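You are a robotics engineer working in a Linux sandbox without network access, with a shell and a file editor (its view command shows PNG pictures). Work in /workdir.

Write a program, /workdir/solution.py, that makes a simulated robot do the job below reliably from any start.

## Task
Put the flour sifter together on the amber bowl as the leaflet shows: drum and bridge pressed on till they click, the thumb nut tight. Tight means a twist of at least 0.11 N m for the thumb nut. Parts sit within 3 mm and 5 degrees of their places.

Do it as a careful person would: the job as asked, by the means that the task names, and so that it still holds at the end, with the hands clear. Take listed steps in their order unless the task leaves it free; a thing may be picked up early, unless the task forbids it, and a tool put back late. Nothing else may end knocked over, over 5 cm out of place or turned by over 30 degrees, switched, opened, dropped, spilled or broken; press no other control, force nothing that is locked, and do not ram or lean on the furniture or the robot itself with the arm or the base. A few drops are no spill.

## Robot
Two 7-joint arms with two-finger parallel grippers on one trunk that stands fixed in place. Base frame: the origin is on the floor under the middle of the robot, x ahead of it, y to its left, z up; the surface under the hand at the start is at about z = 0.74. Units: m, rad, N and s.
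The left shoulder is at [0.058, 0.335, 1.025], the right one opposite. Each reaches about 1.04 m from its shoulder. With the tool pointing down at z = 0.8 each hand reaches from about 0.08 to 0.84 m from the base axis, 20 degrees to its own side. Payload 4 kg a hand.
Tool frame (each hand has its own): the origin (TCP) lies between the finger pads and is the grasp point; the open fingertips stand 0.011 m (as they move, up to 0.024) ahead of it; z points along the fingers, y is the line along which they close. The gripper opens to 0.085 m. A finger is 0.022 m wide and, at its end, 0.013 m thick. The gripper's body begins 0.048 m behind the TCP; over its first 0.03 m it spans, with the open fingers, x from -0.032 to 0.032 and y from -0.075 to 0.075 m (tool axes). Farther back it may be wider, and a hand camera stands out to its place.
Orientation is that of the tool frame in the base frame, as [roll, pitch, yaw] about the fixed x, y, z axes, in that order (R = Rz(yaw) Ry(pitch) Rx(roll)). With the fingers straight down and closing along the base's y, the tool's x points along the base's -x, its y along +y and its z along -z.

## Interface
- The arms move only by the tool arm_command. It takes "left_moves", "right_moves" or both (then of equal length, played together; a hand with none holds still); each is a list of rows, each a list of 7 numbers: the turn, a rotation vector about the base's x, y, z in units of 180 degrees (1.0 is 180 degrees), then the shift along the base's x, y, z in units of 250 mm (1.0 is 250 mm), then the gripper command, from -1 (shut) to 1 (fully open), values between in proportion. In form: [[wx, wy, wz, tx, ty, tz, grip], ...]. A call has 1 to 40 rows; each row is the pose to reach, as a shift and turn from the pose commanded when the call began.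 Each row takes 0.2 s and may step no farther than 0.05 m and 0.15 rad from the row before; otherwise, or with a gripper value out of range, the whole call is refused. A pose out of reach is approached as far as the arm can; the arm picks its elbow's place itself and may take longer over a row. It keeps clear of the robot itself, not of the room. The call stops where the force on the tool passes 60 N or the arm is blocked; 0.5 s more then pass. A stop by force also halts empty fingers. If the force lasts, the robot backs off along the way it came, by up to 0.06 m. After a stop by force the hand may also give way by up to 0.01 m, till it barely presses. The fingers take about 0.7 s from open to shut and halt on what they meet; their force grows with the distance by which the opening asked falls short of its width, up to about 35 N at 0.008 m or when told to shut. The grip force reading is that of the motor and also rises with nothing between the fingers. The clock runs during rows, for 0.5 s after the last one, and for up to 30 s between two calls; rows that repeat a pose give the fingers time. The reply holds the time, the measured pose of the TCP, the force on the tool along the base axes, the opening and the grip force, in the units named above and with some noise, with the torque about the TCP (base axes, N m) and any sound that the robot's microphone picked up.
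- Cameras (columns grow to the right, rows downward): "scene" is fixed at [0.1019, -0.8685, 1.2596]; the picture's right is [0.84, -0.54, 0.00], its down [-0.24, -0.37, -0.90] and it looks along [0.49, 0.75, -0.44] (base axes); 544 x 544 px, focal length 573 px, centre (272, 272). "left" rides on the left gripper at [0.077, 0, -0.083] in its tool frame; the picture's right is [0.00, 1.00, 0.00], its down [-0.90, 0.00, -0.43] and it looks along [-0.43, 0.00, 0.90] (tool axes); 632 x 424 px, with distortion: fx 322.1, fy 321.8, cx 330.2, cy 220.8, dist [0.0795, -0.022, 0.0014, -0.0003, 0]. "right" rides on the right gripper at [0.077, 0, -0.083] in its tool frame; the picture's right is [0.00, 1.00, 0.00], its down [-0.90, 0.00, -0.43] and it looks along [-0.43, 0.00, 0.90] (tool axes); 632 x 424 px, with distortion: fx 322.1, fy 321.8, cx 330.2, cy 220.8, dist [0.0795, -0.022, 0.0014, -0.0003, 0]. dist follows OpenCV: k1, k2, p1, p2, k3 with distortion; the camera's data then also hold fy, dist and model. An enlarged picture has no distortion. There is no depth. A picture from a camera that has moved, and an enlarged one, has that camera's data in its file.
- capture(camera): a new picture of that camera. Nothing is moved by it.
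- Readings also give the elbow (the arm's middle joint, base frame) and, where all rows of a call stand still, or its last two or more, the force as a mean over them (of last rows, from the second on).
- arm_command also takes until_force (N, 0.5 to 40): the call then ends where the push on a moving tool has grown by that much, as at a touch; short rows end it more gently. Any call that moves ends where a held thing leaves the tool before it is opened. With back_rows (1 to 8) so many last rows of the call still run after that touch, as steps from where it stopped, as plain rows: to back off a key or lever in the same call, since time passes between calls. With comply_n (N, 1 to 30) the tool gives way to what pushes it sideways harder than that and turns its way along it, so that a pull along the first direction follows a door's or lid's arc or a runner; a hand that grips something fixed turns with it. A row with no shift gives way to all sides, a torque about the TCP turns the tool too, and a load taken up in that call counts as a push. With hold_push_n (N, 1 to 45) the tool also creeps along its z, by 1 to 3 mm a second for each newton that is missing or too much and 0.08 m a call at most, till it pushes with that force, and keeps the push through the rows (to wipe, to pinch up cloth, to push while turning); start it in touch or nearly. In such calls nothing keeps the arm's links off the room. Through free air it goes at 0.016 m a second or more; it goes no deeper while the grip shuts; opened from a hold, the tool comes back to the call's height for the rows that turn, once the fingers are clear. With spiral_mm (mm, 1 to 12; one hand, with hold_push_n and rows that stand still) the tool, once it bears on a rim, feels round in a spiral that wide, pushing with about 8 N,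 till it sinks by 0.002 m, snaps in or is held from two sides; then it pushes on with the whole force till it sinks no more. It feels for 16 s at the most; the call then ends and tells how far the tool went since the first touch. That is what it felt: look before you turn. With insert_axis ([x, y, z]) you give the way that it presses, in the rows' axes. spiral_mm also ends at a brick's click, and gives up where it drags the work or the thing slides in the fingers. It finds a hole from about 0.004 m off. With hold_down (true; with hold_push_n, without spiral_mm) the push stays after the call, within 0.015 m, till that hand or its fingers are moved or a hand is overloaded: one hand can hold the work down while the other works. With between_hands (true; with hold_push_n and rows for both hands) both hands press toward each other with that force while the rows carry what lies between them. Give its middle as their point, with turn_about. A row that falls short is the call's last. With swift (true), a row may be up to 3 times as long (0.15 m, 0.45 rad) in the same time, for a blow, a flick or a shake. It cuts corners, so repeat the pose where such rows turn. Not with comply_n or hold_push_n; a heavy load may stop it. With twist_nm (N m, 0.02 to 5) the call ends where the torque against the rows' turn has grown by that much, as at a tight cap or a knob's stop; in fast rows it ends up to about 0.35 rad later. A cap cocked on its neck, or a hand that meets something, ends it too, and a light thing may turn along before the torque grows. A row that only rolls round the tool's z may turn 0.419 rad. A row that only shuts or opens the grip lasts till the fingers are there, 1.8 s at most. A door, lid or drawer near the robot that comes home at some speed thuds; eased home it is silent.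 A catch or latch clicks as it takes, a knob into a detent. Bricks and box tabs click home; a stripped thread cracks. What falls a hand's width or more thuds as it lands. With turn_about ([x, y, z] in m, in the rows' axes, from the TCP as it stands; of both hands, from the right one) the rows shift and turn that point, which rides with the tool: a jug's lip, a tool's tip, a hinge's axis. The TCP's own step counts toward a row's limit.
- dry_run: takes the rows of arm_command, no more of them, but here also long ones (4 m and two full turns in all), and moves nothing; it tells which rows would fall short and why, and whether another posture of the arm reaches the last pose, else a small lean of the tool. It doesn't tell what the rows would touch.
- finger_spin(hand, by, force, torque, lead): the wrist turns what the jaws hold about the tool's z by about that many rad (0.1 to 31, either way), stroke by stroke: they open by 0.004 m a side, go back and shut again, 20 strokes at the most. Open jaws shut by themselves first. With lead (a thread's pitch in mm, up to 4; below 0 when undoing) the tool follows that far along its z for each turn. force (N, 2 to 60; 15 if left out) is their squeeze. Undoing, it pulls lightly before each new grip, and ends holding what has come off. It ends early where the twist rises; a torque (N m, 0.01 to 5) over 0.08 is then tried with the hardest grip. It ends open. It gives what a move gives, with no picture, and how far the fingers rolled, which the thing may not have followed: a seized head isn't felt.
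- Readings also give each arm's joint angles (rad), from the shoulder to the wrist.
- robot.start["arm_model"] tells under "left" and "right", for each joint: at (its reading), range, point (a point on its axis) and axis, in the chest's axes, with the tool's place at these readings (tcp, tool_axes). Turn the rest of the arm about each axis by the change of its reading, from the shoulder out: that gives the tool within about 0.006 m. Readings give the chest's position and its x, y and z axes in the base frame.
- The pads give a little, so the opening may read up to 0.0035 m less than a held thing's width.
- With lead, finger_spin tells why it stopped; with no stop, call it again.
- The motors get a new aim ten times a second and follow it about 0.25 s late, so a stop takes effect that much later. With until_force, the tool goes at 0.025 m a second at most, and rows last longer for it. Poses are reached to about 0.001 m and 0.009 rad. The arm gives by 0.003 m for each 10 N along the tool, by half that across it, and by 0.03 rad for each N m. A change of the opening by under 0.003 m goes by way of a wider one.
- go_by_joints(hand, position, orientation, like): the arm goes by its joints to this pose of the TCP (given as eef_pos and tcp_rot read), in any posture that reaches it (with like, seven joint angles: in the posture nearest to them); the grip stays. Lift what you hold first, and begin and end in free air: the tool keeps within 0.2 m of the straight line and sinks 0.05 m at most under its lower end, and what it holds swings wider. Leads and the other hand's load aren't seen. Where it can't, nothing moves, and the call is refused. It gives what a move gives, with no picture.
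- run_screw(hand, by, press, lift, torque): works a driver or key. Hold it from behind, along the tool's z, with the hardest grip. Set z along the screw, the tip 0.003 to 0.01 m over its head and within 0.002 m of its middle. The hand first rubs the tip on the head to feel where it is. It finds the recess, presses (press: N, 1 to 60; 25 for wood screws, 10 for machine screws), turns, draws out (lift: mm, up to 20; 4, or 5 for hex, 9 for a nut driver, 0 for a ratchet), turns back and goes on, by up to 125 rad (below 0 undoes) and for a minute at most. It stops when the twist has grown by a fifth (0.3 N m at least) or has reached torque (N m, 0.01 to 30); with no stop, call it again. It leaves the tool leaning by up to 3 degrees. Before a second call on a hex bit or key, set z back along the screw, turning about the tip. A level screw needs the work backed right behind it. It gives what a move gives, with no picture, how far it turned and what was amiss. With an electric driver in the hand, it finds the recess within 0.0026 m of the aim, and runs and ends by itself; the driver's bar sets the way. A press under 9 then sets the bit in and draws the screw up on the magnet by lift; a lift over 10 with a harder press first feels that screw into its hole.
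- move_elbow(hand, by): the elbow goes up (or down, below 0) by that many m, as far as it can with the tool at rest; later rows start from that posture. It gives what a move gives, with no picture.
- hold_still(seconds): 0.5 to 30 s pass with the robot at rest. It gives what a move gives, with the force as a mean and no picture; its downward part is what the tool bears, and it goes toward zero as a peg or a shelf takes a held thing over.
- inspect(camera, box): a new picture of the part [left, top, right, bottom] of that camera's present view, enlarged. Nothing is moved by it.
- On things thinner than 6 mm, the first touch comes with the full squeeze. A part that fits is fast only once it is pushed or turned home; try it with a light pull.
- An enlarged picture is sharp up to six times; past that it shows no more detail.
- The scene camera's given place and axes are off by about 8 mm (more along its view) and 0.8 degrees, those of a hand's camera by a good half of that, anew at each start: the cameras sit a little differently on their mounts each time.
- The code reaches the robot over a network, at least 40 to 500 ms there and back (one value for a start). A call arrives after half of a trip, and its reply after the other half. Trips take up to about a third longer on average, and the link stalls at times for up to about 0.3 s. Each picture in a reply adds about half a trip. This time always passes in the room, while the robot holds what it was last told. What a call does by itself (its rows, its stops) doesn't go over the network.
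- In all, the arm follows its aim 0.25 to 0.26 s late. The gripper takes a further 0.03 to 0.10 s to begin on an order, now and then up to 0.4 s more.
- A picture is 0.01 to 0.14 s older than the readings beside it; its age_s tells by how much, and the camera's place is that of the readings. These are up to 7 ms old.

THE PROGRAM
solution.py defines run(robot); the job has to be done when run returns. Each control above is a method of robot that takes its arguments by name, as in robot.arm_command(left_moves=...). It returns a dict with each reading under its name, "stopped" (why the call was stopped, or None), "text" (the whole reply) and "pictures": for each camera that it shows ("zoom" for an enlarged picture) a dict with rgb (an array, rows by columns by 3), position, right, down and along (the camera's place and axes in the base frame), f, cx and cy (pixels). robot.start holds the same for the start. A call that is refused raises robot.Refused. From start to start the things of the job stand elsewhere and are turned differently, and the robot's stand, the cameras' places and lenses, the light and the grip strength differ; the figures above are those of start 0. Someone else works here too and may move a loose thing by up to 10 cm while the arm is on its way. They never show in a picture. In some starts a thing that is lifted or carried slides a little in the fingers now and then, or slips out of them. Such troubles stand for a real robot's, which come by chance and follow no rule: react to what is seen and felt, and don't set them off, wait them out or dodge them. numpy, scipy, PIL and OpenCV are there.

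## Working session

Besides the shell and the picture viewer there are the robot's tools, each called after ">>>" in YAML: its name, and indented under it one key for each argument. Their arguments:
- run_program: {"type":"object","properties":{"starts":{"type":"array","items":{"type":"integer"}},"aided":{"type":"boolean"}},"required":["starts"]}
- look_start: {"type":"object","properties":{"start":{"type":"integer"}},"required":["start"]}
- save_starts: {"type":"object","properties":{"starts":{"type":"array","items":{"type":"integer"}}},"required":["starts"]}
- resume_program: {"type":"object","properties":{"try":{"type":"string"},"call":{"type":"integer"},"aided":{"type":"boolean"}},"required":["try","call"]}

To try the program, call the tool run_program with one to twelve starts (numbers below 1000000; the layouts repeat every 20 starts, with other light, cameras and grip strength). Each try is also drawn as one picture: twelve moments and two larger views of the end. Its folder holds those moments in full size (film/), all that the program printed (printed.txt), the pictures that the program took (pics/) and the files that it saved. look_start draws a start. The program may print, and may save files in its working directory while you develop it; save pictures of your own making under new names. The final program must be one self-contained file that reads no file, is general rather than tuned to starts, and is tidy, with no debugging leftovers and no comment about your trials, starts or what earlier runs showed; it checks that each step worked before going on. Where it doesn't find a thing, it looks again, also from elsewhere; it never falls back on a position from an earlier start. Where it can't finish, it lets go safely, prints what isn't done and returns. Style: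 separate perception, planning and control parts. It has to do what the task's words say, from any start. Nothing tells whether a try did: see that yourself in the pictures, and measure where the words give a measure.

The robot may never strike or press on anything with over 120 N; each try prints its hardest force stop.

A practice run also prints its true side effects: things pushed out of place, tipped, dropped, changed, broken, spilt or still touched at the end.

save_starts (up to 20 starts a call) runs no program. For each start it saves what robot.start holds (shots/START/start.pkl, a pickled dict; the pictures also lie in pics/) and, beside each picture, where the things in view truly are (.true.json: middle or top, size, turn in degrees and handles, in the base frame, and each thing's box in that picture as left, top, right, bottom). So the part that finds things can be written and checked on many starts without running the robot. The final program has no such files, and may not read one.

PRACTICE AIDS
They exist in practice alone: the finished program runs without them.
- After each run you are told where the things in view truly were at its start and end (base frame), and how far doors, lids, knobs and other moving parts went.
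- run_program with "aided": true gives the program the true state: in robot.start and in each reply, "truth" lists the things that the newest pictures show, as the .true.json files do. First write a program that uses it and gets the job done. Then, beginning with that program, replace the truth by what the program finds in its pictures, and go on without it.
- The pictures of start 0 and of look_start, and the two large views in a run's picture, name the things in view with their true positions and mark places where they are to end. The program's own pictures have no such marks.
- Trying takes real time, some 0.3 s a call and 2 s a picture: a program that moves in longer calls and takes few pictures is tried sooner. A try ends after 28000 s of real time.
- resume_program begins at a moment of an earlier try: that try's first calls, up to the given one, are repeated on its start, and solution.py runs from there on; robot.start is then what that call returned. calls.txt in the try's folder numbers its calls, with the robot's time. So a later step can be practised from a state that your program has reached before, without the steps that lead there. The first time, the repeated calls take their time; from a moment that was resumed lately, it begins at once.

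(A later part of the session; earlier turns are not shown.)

>>> run_program:
  starts: [20,22,23,25,28,30,32,36,37,39]
  aided: true

```text
start 20: the program crashed; ended at 3 s after 1 calls; force stops 0; side effects: none; picture: runs/008_start20/film.png
truly, at the start (base frame, m): amber bowl middle [0.548, -0.069, 0.77], turned -65.0 degrees; sifter collar middle [0.407, 0.228, 0.757], turned -94.0 degrees; mesh disc middle [0.572, 0.183, 0.754], turned -91.0 degrees; sifter paddle middle [0.588, -0.373, 0.79], turned 3.0 degrees; sifter crank middle [0.617, -0.516, 0.762], turned 179.0 degrees; sifter drum middle [0.441, -0.406, 0.775], turned -170.0 degrees; sifter bridge middle [0.542, 0.385, 0.755], turned 43.0 degrees; thumb nut middle [0.474, -0.235, 0.747], turned 153.0 degrees; mesh tray middle [0.494, 0.224, 0.746], turned -91.0 degrees; drum tray middle [0.51, -0.395, 0.746], turned -90.0 degrees
truly, at the end (base frame, m): amber bowl middle [0.548, -0.069, 0.77], turned -65.0 degrees; sifter collar middle [0.407, 0.228, 0.757], turned -94.0 degrees; mesh disc middle [0.572, 0.183, 0.754], turned -91.0 degrees; sifter paddle middle [0.588, -0.373, 0.79], turned 3.0 degrees; sifter crank middle [0.617, -0.516, 0.762], turned 179.0 degrees; sifter drum middle [0.441, -0.406, 0.775], turned -170.0 degrees; sifter bridge middle [0.542, 0.385, 0.755], turned 43.0 degrees; thumb nut middle [0.474, -0.235, 0.747], turned 153.0 degrees; mesh tray middle [0.494, 0.224, 0.746], turned -91.0 degrees; drum tray middle [0.51, -0.395, 0.746], turned -90.0 degrees
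Traceback (most recent call last):
  File "solution.py", line 827, in run
    try: _run(robot)
         ~~~~^^^^^^^
  File "solution.py", line 769, in run
    park(arms['right'])
    ~~~~^^^^^^^^^^^^^^^
  File "solution.py", line 768, in park
    def park(a): a.move(shift(0.33,0.52*a.sign,1.04)@DOWN)
                 ~~~~~~^^^^^^^^^^^^^^^^^^^^^^^^^^^^^^^^^^^
  File "solution.py", line 726, in move
    stopped = self.play(poses[0], poses[1:count + 1])
  File "solution.py", line 717, in play
    return self.rig.call("arm_command", **{f"{self.side}_moves": rows}, **options)["stopped"]
           ~~~~~~~~~~~~~^^^^^^^^^^^^^^^^^^^^^^^^^^^^^^^^^^^^^^^^^^^^^^^^^^^^^^^^^^
  File "solution.py", line 808, in _logged
    P(f"  c{_state['n']} t{r['time_s']:.0f} {control[:6]} {h[0]} {len(rows) if rows else ''} {o or ''} p{(np.array(r[h+'_eef_pos'])*1e3).round(1)} f{r[h+'_ft_force']} w{r[h+'_gripper_width']*1e3:.1f} q7 {r[h+'_joint angles'][6]:.2f}",'| '+' / '.join(extra)[:330] if extra else '')
    ~^^^^^^^^^^^^^^^^^^^^^^^^^^^^^^^^^^^^^^^^^^^^^^^^^^^^^^^^^^^^^^^^^^^^^^^^^^^^^^^^^^^^^^^^^^^^^^^^^^^^^^^^^^^^^^^^^^^^^^^^^^^^^^^^^^^^^^^^^^^^^^^^^^^^^^^^^^^^^^^^^^^^^^^^^^^^^^^^^^^^^^^^^^^^^^^^^^^^^^^^^^^^^^^^^^^^^^^^^^^^^^^^^^^^^^^^^^^^^^^^^^^^^^^^^^^^^^^^^^^^^^^^^^^^^^^^^^^
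  File "solution.py", line 788, in P
    def P(*a): print(*a,file=_out,flush=True)
               ~~~~~^^^^^^^^^^^^^^^^^^^^^^^^^
TypeError: print() got an unexpected keyword argument 'file'

start 22: the program crashed; ended at 4 s after 1 calls; force stops 0; side effects: none; picture: runs/008_start22/film.png
truly, at the start (base frame, m): amber bowl middle [0.429, -0.078, 0.77], turned 112.0 degrees; sifter collar middle [0.376, 0.181, 0.757], turned -89.0 degrees; mesh disc middle [0.54, 0.2, 0.754], turned 17.0 degrees; sifter paddle middle [0.527, -0.312, 0.79], turned 57.0 degrees; sifter crank middle [0.4, -0.345, 0.762], turned 140.0 degrees; sifter drum middle [0.337, -0.459, 0.775], turned 87.0 degrees; sifter bridge middle [0.536, 0.306, 0.755], turned -176.0 degrees; thumb nut middle [0.602, -0.507, 0.751], turned -96.0 degrees; mesh tray middle [0.454, 0.222, 0.746], turned -89.0 degrees; drum tray middle [0.46, -0.395, 0.746], turned -90.0 degrees; sifter leaflet middle [0.747, -0.04, 0.873], turned -89.0 degrees
truly, at the end (base frame, m): amber bowl middle [0.429, -0.078, 0.77], turned 112.0 degrees; sifter collar middle [0.376, 0.181, 0.757], turned -89.0 degrees; mesh disc middle [0.54, 0.2, 0.754], turned 17.0 degrees; sifter paddle middle [0.527, -0.312, 0.79], turned 57.0 degrees; sifter crank middle [0.4, -0.345, 0.762], turned 140.0 degrees; sifter drum middle [0.337, -0.459, 0.775], turned 87.0 degrees; sifter bridge middle [0.536, 0.306, 0.755], turned -176.0 degrees; thumb nut middle [0.602, -0.507, 0.751], turned -96.0 degrees; mesh tray middle [0.454, 0.222, 0.746], turned -89.0 degrees; drum tray middle [0.46, -0.395, 0.746], turned -90.0 degrees; sifter leaflet middle [0.747, -0.04, 0.873], turned -89.0 degrees
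Traceback (most recent call last):
  File "solution.py", line 827, in run
    try: _run(robot)
         ~~~~^^^^^^^
  File "solution.py", line 769, in run
    park(arms['right'])
    ~~~~^^^^^^^^^^^^^^^
  File "solution.py", line 768, in park
    def park(a): a.move(shift(0.33,0.52*a.sign,1.04)@DOWN)
                 ~~~~~~^^^^^^^^^^^^^^^^^^^^^^^^^^^^^^^^^^^
  File "solution.py", line 726, in move
    stopped = self.play(poses[0], poses[1:count + 1])
  File "solution.py", line 717, in play
    return self.rig.call("arm_command", **{f"{self.side}_moves": rows}, **options)["stopped"]
           ~~~~~~~~~~~~~^^^^^^^^^^^^^^^^^^^^^^^^^^^^^^^^^^^^^^^^^^^^^^^^^^^^^^^^^^
  File "solution.py", line 808, in _logged
    P(f"  c{_state['n']} t{r['time_s']:.0f} {control[:6]} {h[0]} {len(rows) if rows else ''} {o or ''} p{(np.array(r[h+'_eef_pos'])*1e3).round(1)} f{r[h+'_ft_force']} w{r[h+'_gripper_width']*1e3:.1f} q7 {r[h+'_joint angles'][6]:.2f}",'| '+' / '.join(extra)[:330] if extra else '')
    ~^^^^^^^^^^^^^^^^^^^^^^^^^^^^^^^^^^^^^^^^^^^^^^^^^^^^^^^^^^^^^^^^^^^^^^^^^^^^^^^^^^^^^^^^^^^^^^^^^^^^^^^^^^^^^^^^^^^^^^^^^^^^^^^^^^^^^^^^^^^^^^^^^^^^^^^^^^^^^^^^^^^^^^^^^^^^^^^^^^^^^^^^^^^^^^^^^^^^^^^^^^^^^^^^^^^^^^^^^^^^^^^^^^^^^^^^^^^^^^^^^^^^^^^^^^^^^^^^^^^^^^^^^^^^^^^^^^^
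  File "solution.py", line 788, in P
    def P(*a): print(*a,file=_out,flush=True)
               ~~~~~^^^^^^^^^^^^^^^^^^^^^^^^^
TypeError: print() got an unexpected keyword argument 'file'

start 23: the program crashed; ended at 3 s after 1 calls; force stops 0; side effects: none; picture: runs/008_start23/film.png
truly, at the start (base frame, m): amber bowl middle [0.611, -0.11, 0.77], turned 34.0 degrees; sifter collar middle [0.472, 0.174, 0.757], turned -90.0 degrees; mesh disc middle [0.619, 0.207, 0.754], turned -176.0 degrees; sifter paddle middle [0.628, -0.392, 0.79], turned -173.0 degrees; sifter crank middle [0.628, -0.477, 0.762], turned 3.0 degrees; sifter drum middle [0.417, -0.34, 0.775], turned 76.0 degrees; sifter bridge middle [0.474, 0.32, 0.756], turned 44.0 degrees; thumb nut middle [0.453, -0.485, 0.751], turned 59.0 degrees; drum tray middle [0.544, -0.4, 0.746], turned -87.0 degrees; mesh tray middle [0.549, 0.215, 0.746], turned -90.0 degrees; sifter leaflet middle [0.847, -0.094, 0.873], turned -91.0 degrees
truly, at the end (base frame, m): amber bowl middle [0.611, -0.11, 0.77], turned 34.0 degrees; sifter collar middle [0.472, 0.174, 0.757], turned -90.0 degrees; mesh disc middle [0.619, 0.207, 0.754], turned -176.0 degrees; sifter paddle middle [0.628, -0.392, 0.79], turned -173.0 degrees; sifter crank middle [0.628, -0.477, 0.762], turned 3.0 degrees; sifter drum middle [0.417, -0.34, 0.775], turned 76.0 degrees; sifter bridge middle [0.474, 0.32, 0.756], turned 44.0 degrees; thumb nut middle [0.453, -0.485, 0.751], turned 59.0 degrees; mesh tray middle [0.549, 0.215, 0.746], turned -90.0 degrees; drum tray middle [0.544, -0.4, 0.746], turned -87.0 degrees
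Traceback (most recent call last):
  File "solution.py", line 827, in run
    try: _run(robot)
         ~~~~^^^^^^^
  File "solution.py", line 769, in run
    park(arms['right'])
    ~~~~^^^^^^^^^^^^^^^
  File "solution.py", line 768, in park
    def park(a): a.move(shift(0.33,0.52*a.sign,1.04)@DOWN)
                 ~~~~~~^^^^^^^^^^^^^^^^^^^^^^^^^^^^^^^^^^^
  File "solution.py", line 726, in move
    stopped = self.play(poses[0], poses[1:count + 1])
  File "solution.py", line 717, in play
    return self.rig.call("arm_command", **{f"{self.side}_moves": rows}, **options)["stopped"]
           ~~~~~~~~~~~~~^^^^^^^^^^^^^^^^^^^^^^^^^^^^^^^^^^^^^^^^^^^^^^^^^^^^^^^^^^
  File "solution.py", line 808, in _logged
    P(f"  c{_state['n']} t{r['time_s']:.0f} {control[:6]} {h[0]} {len(rows) if rows else ''} {o or ''} p{(np.array(r[h+'_eef_pos'])*1e3).round(1)} f{r[h+'_ft_force']} w{r[h+'_gripper_width']*1e3:.1f} q7 {r[h+'_joint angles'][6]:.2f}",'| '+' / '.join(extra)[:330] if extra else '')
    ~^^^^^^^^^^^^^^^^^^^^^^^^^^^^^^^^^^^^^^^^^^^^^^^^^^^^^^^^^^^^^^^^^^^^^^^^^^^^^^^^^^^^^^^^^^^^^^^^^^^^^^^^^^^^^^^^^^^^^^^^^^^^^^^^^^^^^^^^^^^^^^^^^^^^^^^^^^^^^^^^^^^^^^^^^^^^^^^^^^^^^^^^^^^^^^^^^^^^^^^^^^^^^^^^^^^^^^^^^^^^^^^^^^^^^^^^^^^^^^^^^^^^^^^^^^^^^^^^^^^^^^^^^^^^^^^^^^^
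  File "solution.py", line 788, in P
    def P(*a): print(*a,file=_out,flush=True)
               ~~~~~^^^^^^^^^^^^^^^^^^^^^^^^^
TypeError: print() got an unexpected keyword argument 'file'

start 25: the program crashed; ended at 5 s after 1 calls; force stops 0; side effects: none; picture: runs/008_start25/film.png
truly, at the start (base frame, m): amber bowl middle [0.467, -0.011, 0.77], turned 177.0 degrees; sifter collar middle [0.346, 0.218, 0.757], turned -141.0 degrees; mesh disc middle [0.53, 0.228, 0.754], turned -87.0 degrees; sifter paddle middle [0.523, -0.301, 0.79], turned 22.0 degrees; sifter crank middle [0.34, -0.415, 0.762], turned 12.0 degrees; sifter drum middle [0.375, -0.306, 0.775], turned 179.0 degrees; sifter bridge middle [0.436, 0.406, 0.757], turned -22.0 degrees; thumb nut middle [0.298, -0.139, 0.747], turned -141.0 degrees; mesh tray middle [0.451, 0.264, 0.746], turned -87.0 degrees; drum tray middle [0.452, -0.333, 0.746], turned -91.0 degrees; sifter leaflet middle [0.744, -0.033, 0.873], turned -89.0 degrees
truly, at the end (base frame, m): amber bowl middle [0.467, -0.011, 0.77], turned 177.0 degrees; sifter collar middle [0.346, 0.218, 0.757], turned -141.0 degrees; mesh disc middle [0.53, 0.228, 0.754], turned -87.0 degrees; sifter paddle middle [0.523, -0.301, 0.79], turned 22.0 degrees; sifter crank middle [0.34, -0.415, 0.762], turned 12.0 degrees; sifter drum middle [0.375, -0.306, 0.775], turned 179.0 degrees; sifter bridge middle [0.436, 0.406, 0.757], turned -22.0 degrees; thumb nut middle [0.298, -0.139, 0.747], turned -141.0 degrees; mesh tray middle [0.451, 0.264, 0.746], turned -87.0 degrees; drum tray middle [0.452, -0.333, 0.746], turned -91.0 degrees; sifter leaflet middle [0.744, -0.033, 0.873], turned -89.0 degrees
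Traceback (most recent call last):
  File "solution.py", line 827, in run
    try: _run(robot)
         ~~~~^^^^^^^
  File "solution.py", line 769, in run
    park(arms['right'])
    ~~~~^^^^^^^^^^^^^^^
  File "solution.py", line 768, in park
    def park(a): a.move(shift(0.33,0.52*a.sign,1.04)@DOWN)
                 ~~~~~~^^^^^^^^^^^^^^^^^^^^^^^^^^^^^^^^^^^
  File "solution.py", line 726, in move
    stopped = self.play(poses[0], poses[1:count + 1])
  File "solution.py", line 717, in play
    return self.rig.call("arm_command", **{f"{self.side}_moves": rows}, **options)["stopped"]
           ~~~~~~~~~~~~~^^^^^^^^^^^^^^^^^^^^^^^^^^^^^^^^^^^^^^^^^^^^^^^^^^^^^^^^^^
  File "solution.py", line 808, in _logged
    P(f"  c{_state['n']} t{r['time_s']:.0f} {control[:6]} {h[0]} {len(rows) if rows else ''} {o or ''} p{(np.array(r[h+'_eef_pos'])*1e3).round(1)} f{r[h+'_ft_force']} w{r[h+'_gripper_width']*1e3:.1f} q7 {r[h+'_joint angles'][6]:.2f}",'| '+' / '.join(extra)[:330] if extra else '')
    ~^^^^^^^^^^^^^^^^^^^^^^^^^^^^^^^^^^^^^^^^^^^^^^^^^^^^^^^^^^^^^^^^^^^^^^^^^^^^^^^^^^^^^^^^^^^^^^^^^^^^^^^^^^^^^^^^^^^^^^^^^^^^^^^^^^^^^^^^^^^^^^^^^^^^^^^^^^^^^^^^^^^^^^^^^^^^^^^^^^^^^^^^^^^^^^^^^^^^^^^^^^^^^^^^^^^^^^^^^^^^^^^^^^^^^^^^^^^^^^^^^^^^^^^^^^^^^^^^^^^^^^^^^^^^^^^^^^^
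  File "solution.py", line 788, in P
    def P(*a): print(*a,file=_out,flush=True)
               ~~~~~^^^^^^^^^^^^^^^^^^^^^^^^^
TypeError: print() got an unexpected keyword argument 'file'

start 28: the program crashed; ended at 5 s after 1 calls; force stops 0; side effects: none; picture: runs/008_start28/film.png
truly, at the start (base frame, m): amber bowl middle [0.388, 0.148, 0.77], turned 76.0 degrees; sifter collar middle [0.38, 0.377, 0.757], turned -89.0 degrees; mesh disc middle [0.547, 0.405, 0.754], turned 6.0 degrees; sifter paddle middle [0.565, 0.029, 0.786], turned -172.0 degrees; sifter crank middle [0.526, -0.298, 0.762], turned 161.0 degrees; sifter drum middle [0.319, -0.193, 0.775], turned 82.0 degrees; sifter bridge middle [0.367, 0.537, 0.757], turned 86.0 degrees; thumb nut middle [0.386, -0.297, 0.751], turned -31.0 degrees; mesh tray middle [0.457, 0.418, 0.746], turned -89.0 degrees; drum tray middle [0.442, -0.201, 0.746], turned -90.0 degrees; sifter leaflet middle [0.742, 0.11, 0.873], turned -90.0 degrees
truly, at the end (base frame, m): amber bowl middle [0.388, 0.148, 0.77], turned 76.0 degrees; sifter collar middle [0.38, 0.377, 0.757], turned -89.0 degrees; mesh disc middle [0.547, 0.405, 0.754], turned 6.0 degrees; sifter paddle middle [0.565, 0.029, 0.786], turned -172.0 degrees; sifter crank middle [0.526, -0.298, 0.762], turned 161.0 degrees; sifter drum middle [0.319, -0.193, 0.775], turned 82.0 degrees; sifter bridge middle [0.367, 0.537, 0.757], turned 86.0 degrees; thumb nut middle [0.386, -0.297, 0.751], turned -31.0 degrees; drum tray middle [0.442, -0.201, 0.746], turned -90.0 degrees; mesh tray middle [0.457, 0.418, 0.746], turned -89.0 degrees
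Traceback (most recent call last):
  File "solution.py", line 827, in run
    try: _run(robot)
         ~~~~^^^^^^^
  File "solution.py", line 769, in run
    park(arms['right'])
    ~~~~^^^^^^^^^^^^^^^
  File "solution.py", line 768, in park
    def park(a): a.move(shift(0.33,0.52*a.sign,1.04)@DOWN)
                 ~~~~~~^^^^^^^^^^^^^^^^^^^^^^^^^^^^^^^^^^^
  File "solution.py", line 726, in move
    stopped = self.play(poses[0], poses[1:count + 1])
  File "solution.py", line 717, in play
    return self.rig.call("arm_command", **{f"{self.side}_moves": rows}, **options)["stopped"]
           ~~~~~~~~~~~~~^^^^^^^^^^^^^^^^^^^^^^^^^^^^^^^^^^^^^^^^^^^^^^^^^^^^^^^^^^
  File "solution.py", line 808, in _logged
    P(f"  c{_state['n']} t{r['time_s']:.0f} {control[:6]} {h[0]} {len(rows) if rows else ''} {o or ''} p{(np.array(r[h+'_eef_pos'])*1e3).round(1)} f{r[h+'_ft_force']} w{r[h+'_gripper_width']*1e3:.1f} q7 {r[h+'_joint angles'][6]:.2f}",'| '+' / '.join(extra)[:330] if extra else '')
    ~^^^^^^^^^^^^^^^^^^^^^^^^^^^^^^^^^^^^^^^^^^^^^^^^^^^^^^^^^^^^^^^^^^^^^^^^^^^^^^^^^^^^^^^^^^^^^^^^^^^^^^^^^^^^^^^^^^^^^^^^^^^^^^^^^^^^^^^^^^^^^^^^^^^^^^^^^^^^^^^^^^^^^^^^^^^^^^^^^^^^^^^^^^^^^^^^^^^^^^^^^^^^^^^^^^^^^^^^^^^^^^^^^^^^^^^^^^^^^^^^^^^^^^^^^^^^^^^^^^^^^^^^^^^^^^^^^^^
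  File "solution.py", line 788, in P
    def P(*a): print(*a,file=_out,flush=True)
               ~~~~~^^^^^^^^^^^^^^^^^^^^^^^^^
TypeError: print() got an unexpected keyword argument 'file'

start 30: the program crashed; ended at 5 s after 1 calls; force stops 0; side effects: none; picture: runs/008_start30/film.png
truly, at the start (base frame, m): amber bowl middle [0.36, 0.087, 0.77], turned 59.0 degrees; sifter collar middle [0.28, 0.438, 0.757], turned -88.0 degrees; mesh disc middle [0.479, 0.422, 0.754], turned 134.0 degrees; sifter paddle middle [0.457, -0.183, 0.79], turned 87.0 degrees; sifter crank middle [0.346, -0.367, 0.758], turned 167.0 degrees; sifter drum middle [0.33, -0.159, 0.775], turned 179.0 degrees; sifter bridge middle [0.483, 0.215, 0.751], turned 176.0 degrees; thumb nut middle [0.501, -0.377, 0.747], turned -18.0 degrees; drum tray middle [0.407, -0.187, 0.746], turned -91.0 degrees; mesh tray middle [0.389, 0.419, 0.746], turned -91.0 degrees; sifter leaflet middle [0.695, 0.092, 0.873], turned -91.0 degrees
truly, at the end (base frame, m): amber bowl middle [0.36, 0.087, 0.77], turned 59.0 degrees; sifter collar middle [0.28, 0.438, 0.757], turned -88.0 degrees; mesh disc middle [0.479, 0.422, 0.754], turned 134.0 degrees; sifter paddle middle [0.457, -0.183, 0.79], turned 87.0 degrees; sifter crank middle [0.346, -0.367, 0.758], turned 167.0 degrees; sifter drum middle [0.33, -0.159, 0.775], turned 179.0 degrees; sifter bridge middle [0.483, 0.215, 0.751], turned 176.0 degrees; thumb nut middle [0.501, -0.377, 0.747], turned -18.0 degrees; mesh tray middle [0.389, 0.419, 0.746], turned -91.0 degrees; drum tray middle [0.407, -0.187, 0.746], turned -91.0 degrees; sifter leaflet middle [0.695, 0.092, 0.873], turned -91.0 degrees
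Traceback (most recent call last):
  File "solution.py", line 827, in run
    try: _run(robot)
         ~~~~^^^^^^^
  File "solution.py", line 769, in run
    park(arms['right'])
    ~~~~^^^^^^^^^^^^^^^
  File "solution.py", line 768, in park
    def park(a): a.move(shift(0.33,0.52*a.sign,1.04)@DOWN)
                 ~~~~~~^^^^^^^^^^^^^^^^^^^^^^^^^^^^^^^^^^^
  File "solution.py", line 726, in move
    stopped = self.play(poses[0], poses[1:count + 1])
  File "solution.py", line 717, in play
    return self.rig.call("arm_command", **{f"{self.side}_moves": rows}, **options)["stopped"]
           ~~~~~~~~~~~~~^^^^^^^^^^^^^^^^^^^^^^^^^^^^^^^^^^^^^^^^^^^^^^^^^^^^^^^^^^
  File "solution.py", line 808, in _logged
    P(f"  c{_state['n']} t{r['time_s']:.0f} {control[:6]} {h[0]} {len(rows) if rows else ''} {o or ''} p{(np.array(r[h+'_eef_pos'])*1e3).round(1)} f{r[h+'_ft_force']} w{r[h+'_gripper_width']*1e3:.1f} q7 {r[h+'_joint angles'][6]:.2f}",'| '+' / '.join(extra)[:330] if extra else '')
    ~^^^^^^^^^^^^^^^^^^^^^^^^^^^^^^^^^^^^^^^^^^^^^^^^^^^^^^^^^^^^^^^^^^^^^^^^^^^^^^^^^^^^^^^^^^^^^^^^^^^^^^^^^^^^^^^^^^^^^^^^^^^^^^^^^^^^^^^^^^^^^^^^^^^^^^^^^^^^^^^^^^^^^^^^^^^^^^^^^^^^^^^^^^^^^^^^^^^^^^^^^^^^^^^^^^^^^^^^^^^^^^^^^^^^^^^^^^^^^^^^^^^^^^^^^^^^^^^^^^^^^^^^^^^^^^^^^^^
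  File "solution.py", line 788, in P
    def P(*a): print(*a,file=_out,flush=True)
               ~~~~~^^^^^^^^^^^^^^^^^^^^^^^^^
TypeError: print() got an unexpected keyword argument 'file'

start 32: the program crashed; ended at 5 s after 1 calls; force stops 0; side effects: none; picture: runs/008_start32/film.png
truly, at the start (base frame, m): amber bowl middle [0.365, -0.001, 0.77], turned 96.0 degrees; sifter collar middle [0.56, 0.028, 0.753], turned -91.0 degrees; mesh disc middle [0.399, 0.192, 0.754], turned 57.0 degrees; sifter paddle middle [0.35, -0.142, 0.786], turned -99.0 degrees; sifter crank middle [0.522, -0.105, 0.758], turned 104.0 degrees; sifter drum middle [0.347, -0.319, 0.775], turned 104.0 degrees; sifter bridge middle [0.6, 0.242, 0.756], turned -175.0 degrees; thumb nut middle [0.602, -0.552, 0.747], turned 180.0 degrees; sifter leaflet middle [0.742, -0.04, 0.873], turned -90.0 degrees; mesh tray middle [0.46, 0.265, 0.746], turned -90.0 degrees; drum tray middle [0.46, -0.345, 0.746], turned -90.0 degrees
truly, at the end (base frame, m): amber bowl middle [0.365, -0.001, 0.77], turned 96.0 degrees; sifter collar middle [0.56, 0.028, 0.753], turned -91.0 degrees; mesh disc middle [0.399, 0.192, 0.754], turned 57.0 degrees; sifter paddle middle [0.35, -0.142, 0.786], turned -99.0 degrees; sifter crank middle [0.522, -0.105, 0.758], turned 104.0 degrees; sifter drum middle [0.347, -0.319, 0.775], turned 104.0 degrees; sifter bridge middle [0.6, 0.242, 0.756], turned -175.0 degrees; thumb nut middle [0.602, -0.552, 0.747], turned 180.0 degrees; drum tray middle [0.46, -0.345, 0.746], turned -90.0 degrees; mesh tray middle [0.46, 0.265, 0.746], turned -90.0 degrees
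Traceback (most recent call last):
  File "solution.py", line 827, in run
    try: _run(robot)
         ~~~~^^^^^^^
  File "solution.py", line 769, in run
    park(arms['right'])
    ~~~~^^^^^^^^^^^^^^^
  File "solution.py", line 768, in park
    def park(a): a.move(shift(0.33,0.52*a.sign,1.04)@DOWN)
                 ~~~~~~^^^^^^^^^^^^^^^^^^^^^^^^^^^^^^^^^^^
  File "solution.py", line 726, in move
    stopped = self.play(poses[0], poses[1:count + 1])
  File "solution.py", line 717, in play
    return self.rig.call("arm_command", **{f"{self.side}_moves": rows}, **options)["stopped"]
           ~~~~~~~~~~~~~^^^^^^^^^^^^^^^^^^^^^^^^^^^^^^^^^^^^^^^^^^^^^^^^^^^^^^^^^^
  File "solution.py", line 808, in _logged
    P(f"  c{_state['n']} t{r['time_s']:.0f} {control[:6]} {h[0]} {len(rows) if rows else ''} {o or ''} p{(np.array(r[h+'_eef_pos'])*1e3).round(1)} f{r[h+'_ft_force']} w{r[h+'_gripper_width']*1e3:.1f} q7 {r[h+'_joint angles'][6]:.2f}",'| '+' / '.join(extra)[:330] if extra else '')
    ~^^^^^^^^^^^^^^^^^^^^^^^^^^^^^^^^^^^^^^^^^^^^^^^^^^^^^^^^^^^^^^^^^^^^^^^^^^^^^^^^^^^^^^^^^^^^^^^^^^^^^^^^^^^^^^^^^^^^^^^^^^^^^^^^^^^^^^^^^^^^^^^^^^^^^^^^^^^^^^^^^^^^^^^^^^^^^^^^^^^^^^^^^^^^^^^^^^^^^^^^^^^^^^^^^^^^^^^^^^^^^^^^^^^^^^^^^^^^^^^^^^^^^^^^^^^^^^^^^^^^^^^^^^^^^^^^^^^
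  File "solution.py", line 788, in P
    def P(*a): print(*a,file=_out,flush=True)
               ~~~~~^^^^^^^^^^^^^^^^^^^^^^^^^
TypeError: print() got an unexpected keyword argument 'file'

start 36: the program crashed; ended at 3 s after 1 calls; force stops 0; side effects: none; picture: runs/008_start36/film.png
truly, at the start (base frame, m): amber bowl middle [0.637, 0.034, 0.77], turned 37.0 degrees; sifter collar middle [0.505, 0.29, 0.757], turned -59.0 degrees; mesh disc middle [0.697, 0.335, 0.754], turned -179.0 degrees; sifter paddle middle [0.723, -0.283, 0.79], turned -72.0 degrees; sifter crank middle [0.652, -0.386, 0.762], turned -23.0 degrees; sifter drum middle [0.529, -0.251, 0.775], turned -89.0 degrees; sifter bridge middle [0.584, 0.488, 0.755], turned -131.0 degrees; thumb nut middle [0.69, -0.174, 0.751], turned -110.0 degrees; drum tray middle [0.607, -0.296, 0.746], turned -90.0 degrees; mesh tray middle [0.61, 0.315, 0.746], turned -90.0 degrees
truly, at the end (base frame, m): amber bowl middle [0.637, 0.034, 0.77], turned 37.0 degrees; sifter collar middle [0.505, 0.29, 0.757], turned -59.0 degrees; mesh disc middle [0.697, 0.335, 0.754], turned -179.0 degrees; sifter paddle middle [0.723, -0.283, 0.79], turned -72.0 degrees; sifter crank middle [0.652, -0.386, 0.762], turned -23.0 degrees; sifter drum middle [0.529, -0.251, 0.775], turned -89.0 degrees; sifter bridge middle [0.584, 0.488, 0.755], turned -131.0 degrees; thumb nut middle [0.69, -0.174, 0.751], turned -110.0 degrees; mesh tray middle [0.61, 0.315, 0.746], turned -90.0 degrees
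Traceback (most recent call last):
  File "solution.py", line 827, in run
    try: _run(robot)
         ~~~~^^^^^^^
  File "solution.py", line 769, in run
    park(arms['right'])
    ~~~~^^^^^^^^^^^^^^^
  File "solution.py", line 768, in park
    def park(a): a.move(shift(0.33,0.52*a.sign,1.04)@DOWN)
                 ~~~~~~^^^^^^^^^^^^^^^^^^^^^^^^^^^^^^^^^^^
  File "solution.py", line 726, in move
    stopped = self.play(poses[0], poses[1:count + 1])
  File "solution.py", line 717, in play
    return self.rig.call("arm_command", **{f"{self.side}_moves": rows}, **options)["stopped"]
           ~~~~~~~~~~~~~^^^^^^^^^^^^^^^^^^^^^^^^^^^^^^^^^^^^^^^^^^^^^^^^^^^^^^^^^^
  File "solution.py", line 808, in _logged
    P(f"  c{_state['n']} t{r['time_s']:.0f} {control[:6]} {h[0]} {len(rows) if rows else ''} {o or ''} p{(np.array(r[h+'_eef_pos'])*1e3).round(1)} f{r[h+'_ft_force']} w{r[h+'_gripper_width']*1e3:.1f} q7 {r[h+'_joint angles'][6]:.2f}",'| '+' / '.join(extra)[:330] if extra else '')
    ~^^^^^^^^^^^^^^^^^^^^^^^^^^^^^^^^^^^^^^^^^^^^^^^^^^^^^^^^^^^^^^^^^^^^^^^^^^^^^^^^^^^^^^^^^^^^^^^^^^^^^^^^^^^^^^^^^^^^^^^^^^^^^^^^^^^^^^^^^^^^^^^^^^^^^^^^^^^^^^^^^^^^^^^^^^^^^^^^^^^^^^^^^^^^^^^^^^^^^^^^^^^^^^^^^^^^^^^^^^^^^^^^^^^^^^^^^^^^^^^^^^^^^^^^^^^^^^^^^^^^^^^^^^^^^^^^^^^
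  File "solution.py", line 788, in P
    def P(*a): print(*a,file=_out,flush=True)
               ~~~~~^^^^^^^^^^^^^^^^^^^^^^^^^
TypeError: print() got an unexpected keyword argument 'file'

start 37: the program crashed; ended at 3 s after 1 calls; force stops 0; side effects: none; picture: runs/008_start37/film.png
truly, at the start (base frame, m): amber bowl middle [0.369, -0.079, 0.77], turned 120.0 degrees; sifter collar middle [0.369, 0.138, 0.757], turned -10.0 degrees; mesh disc middle [0.536, -0.05, 0.75], turned 79.0 degrees; sifter paddle middle [0.535, -0.323, 0.79], turned -42.0 degrees; sifter crank middle [0.522, -0.443, 0.762], turned -21.0 degrees; sifter drum middle [0.358, -0.35, 0.775], turned 78.0 degrees; sifter bridge middle [0.522, 0.35, 0.757], turned 62.0 degrees; thumb nut middle [0.403, -0.466, 0.751], turned 59.0 degrees; drum tray middle [0.453, -0.378, 0.746], turned -87.0 degrees; mesh tray middle [0.456, 0.214, 0.746], turned -88.0 degrees; sifter leaflet middle [0.742, -0.09, 0.873], turned -90.0 degrees
truly, at the end (base frame, m): amber bowl middle [0.369, -0.079, 0.77], turned 120.0 degrees; sifter collar middle [0.369, 0.138, 0.757], turned -10.0 degrees; mesh disc middle [0.536, -0.05, 0.75], turned 79.0 degrees; sifter paddle middle [0.535, -0.323, 0.79], turned -42.0 degrees; sifter crank middle [0.522, -0.443, 0.762], turned -21.0 degrees; sifter drum middle [0.358, -0.35, 0.775], turned 78.0 degrees; sifter bridge middle [0.522, 0.35, 0.757], turned 62.0 degrees; thumb nut middle [0.403, -0.466, 0.751], turned 59.0 degrees; mesh tray middle [0.456, 0.214, 0.746], turned -88.0 degrees; drum tray middle [0.453, -0.378, 0.746], turned -87.0 degrees
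Traceback (most recent call last):
  File "solution.py", line 827, in run
    try: _run(robot)
         ~~~~^^^^^^^
  File "solution.py", line 769, in run
    park(arms['right'])
    ~~~~^^^^^^^^^^^^^^^
  File "solution.py", line 768, in park
    def park(a): a.move(shift(0.33,0.52*a.sign,1.04)@DOWN)
                 ~~~~~~^^^^^^^^^^^^^^^^^^^^^^^^^^^^^^^^^^^
  File "solution.py", line 726, in move
    stopped = self.play(poses[0], poses[1:count + 1])
  File "solution.py", line 717, in play
    return self.rig.call("arm_command", **{f"{self.side}_moves": rows}, **options)["stopped"]
           ~~~~~~~~~~~~~^^^^^^^^^^^^^^^^^^^^^^^^^^^^^^^^^^^^^^^^^^^^^^^^^^^^^^^^^^
  File "solution.py", line 808, in _logged
    P(f"  c{_state['n']} t{r['time_s']:.0f} {control[:6]} {h[0]} {len(rows) if rows else ''} {o or ''} p{(np.array(r[h+'_eef_pos'])*1e3).round(1)} f{r[h+'_ft_force']} w{r[h+'_gripper_width']*1e3:.1f} q7 {r[h+'_joint angles'][6]:.2f}",'| '+' / '.join(extra)[:330] if extra else '')
    ~^^^^^^^^^^^^^^^^^^^^^^^^^^^^^^^^^^^^^^^^^^^^^^^^^^^^^^^^^^^^^^^^^^^^^^^^^^^^^^^^^^^^^^^^^^^^^^^^^^^^^^^^^^^^^^^^^^^^^^^^^^^^^^^^^^^^^^^^^^^^^^^^^^^^^^^^^^^^^^^^^^^^^^^^^^^^^^^^^^^^^^^^^^^^^^^^^^^^^^^^^^^^^^^^^^^^^^^^^^^^^^^^^^^^^^^^^^^^^^^^^^^^^^^^^^^^^^^^^^^^^^^^^^^^^^^^^^^
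  File "solution.py", line 788, in P
    def P(*a): print(*a,file=_out,flush=True)
               ~~~~~^^^^^^^^^^^^^^^^^^^^^^^^^
TypeError: print() got an unexpected keyword argument 'file'

start 39: the program crashed; ended at 3 s after 1 calls; force stops 0; side effects: none; picture: runs/008_start39/film.png
truly, at the start (base frame, m): amber bowl middle [0.455, -0.108, 0.77], turned 89.0 degrees; sifter collar middle [0.443, 0.194, 0.757], turned 30.0 degrees; mesh disc middle [0.631, 0.194, 0.754], turned -88.0 degrees; sifter paddle middle [0.631, -0.372, 0.79], turned -18.0 degrees; sifter crank middle [0.702, -0.185, 0.758], turned 79.0 degrees; sifter drum middle [0.466, -0.409, 0.775], turned -20.0 degrees; sifter bridge middle [0.62, 0.309, 0.755], turned 161.0 degrees; thumb nut middle [0.548, -0.597, 0.747], turned 30.0 degrees; mesh tray middle [0.551, 0.232, 0.746], turned -88.0 degrees; drum tray middle [0.56, -0.395, 0.746], turned -90.0 degrees; sifter leaflet middle [0.842, -0.09, 0.873], turned -90.0 degrees
truly, at the end (base frame, m): amber bowl middle [0.455, -0.108, 0.77], turned 89.0 degrees; sifter collar middle [0.443, 0.194, 0.757], turned 30.0 degrees; mesh disc middle [0.631, 0.194, 0.754], turned -88.0 degrees; sifter paddle middle [0.631, -0.372, 0.79], turned -18.0 degrees; sifter crank middle [0.702, -0.185, 0.758], turned 79.0 degrees; sifter drum middle [0.466, -0.409, 0.775], turned -20.0 degrees; sifter bridge middle [0.62, 0.309, 0.755], turned 161.0 degrees; thumb nut middle [0.548, -0.597, 0.747], turned 30.0 degrees; mesh tray middle [0.551, 0.232, 0.746], turned -88.0 degrees; drum tray middle [0.56, -0.395, 0.746], turned -90.0 degrees
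Traceback (most recent call last):
  File "solution.py", line 827, in run
    try: _run(robot)
         ~~~~^^^^^^^
  File "solution.py", line 769, in run
    park(arms['right'])
    ~~~~^^^^^^^^^^^^^^^
  File "solution.py", line 768, in park
    def park(a): a.move(shift(0.33,0.52*a.sign,1.04)@DOWN)
                 ~~~~~~^^^^^^^^^^^^^^^^^^^^^^^^^^^^^^^^^^^
  File "solution.py", line 726, in move
    stopped = self.play(poses[0], poses[1:count + 1])
  File "solution.py", line 717, in play
    return self.rig.call("arm_command", **{f"{self.side}_moves": rows}, **options)["stopped"]
           ~~~~~~~~~~~~~^^^^^^^^^^^^^^^^^^^^^^^^^^^^^^^^^^^^^^^^^^^^^^^^^^^^^^^^^^
  File "solution.py", line 808, in _logged
    P(f"  c{_state['n']} t{r['time_s']:.0f} {control[:6]} {h[0]} {len(rows) if rows else ''} {o or ''} p{(np.array(r[h+'_eef_pos'])*1e3).round(1)} f{r[h+'_ft_force']} w{r[h+'_gripper_width']*1e3:.1f} q7 {r[h+'_joint angles'][6]:.2f}",'| '+' / '.join(extra)[:330] if extra else '')
    ~^^^^^^^^^^^^^^^^^^^^^^^^^^^^^^^^^^^^^^^^^^^^^^^^^^^^^^^^^^^^^^^^^^^^^^^^^^^^^^^^^^^^^^^^^^^^^^^^^^^^^^^^^^^^^^^^^^^^^^^^^^^^^^^^^^^^^^^^^^^^^^^^^^^^^^^^^^^^^^^^^^^^^^^^^^^^^^^^^^^^^^^^^^^^^^^^^^^^^^^^^^^^^^^^^^^^^^^^^^^^^^^^^^^^^^^^^^^^^^^^^^^^^^^^^^^^^^^^^^^^^^^^^^^^^^^^^^^
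  File "solution.py", line 788, in P
    def P(*a): print(*a,file=_out,flush=True)
               ~~~~~^^^^^^^^^^^^^^^^^^^^^^^^^
TypeError: print() got an unexpected keyword argument 'file'
```

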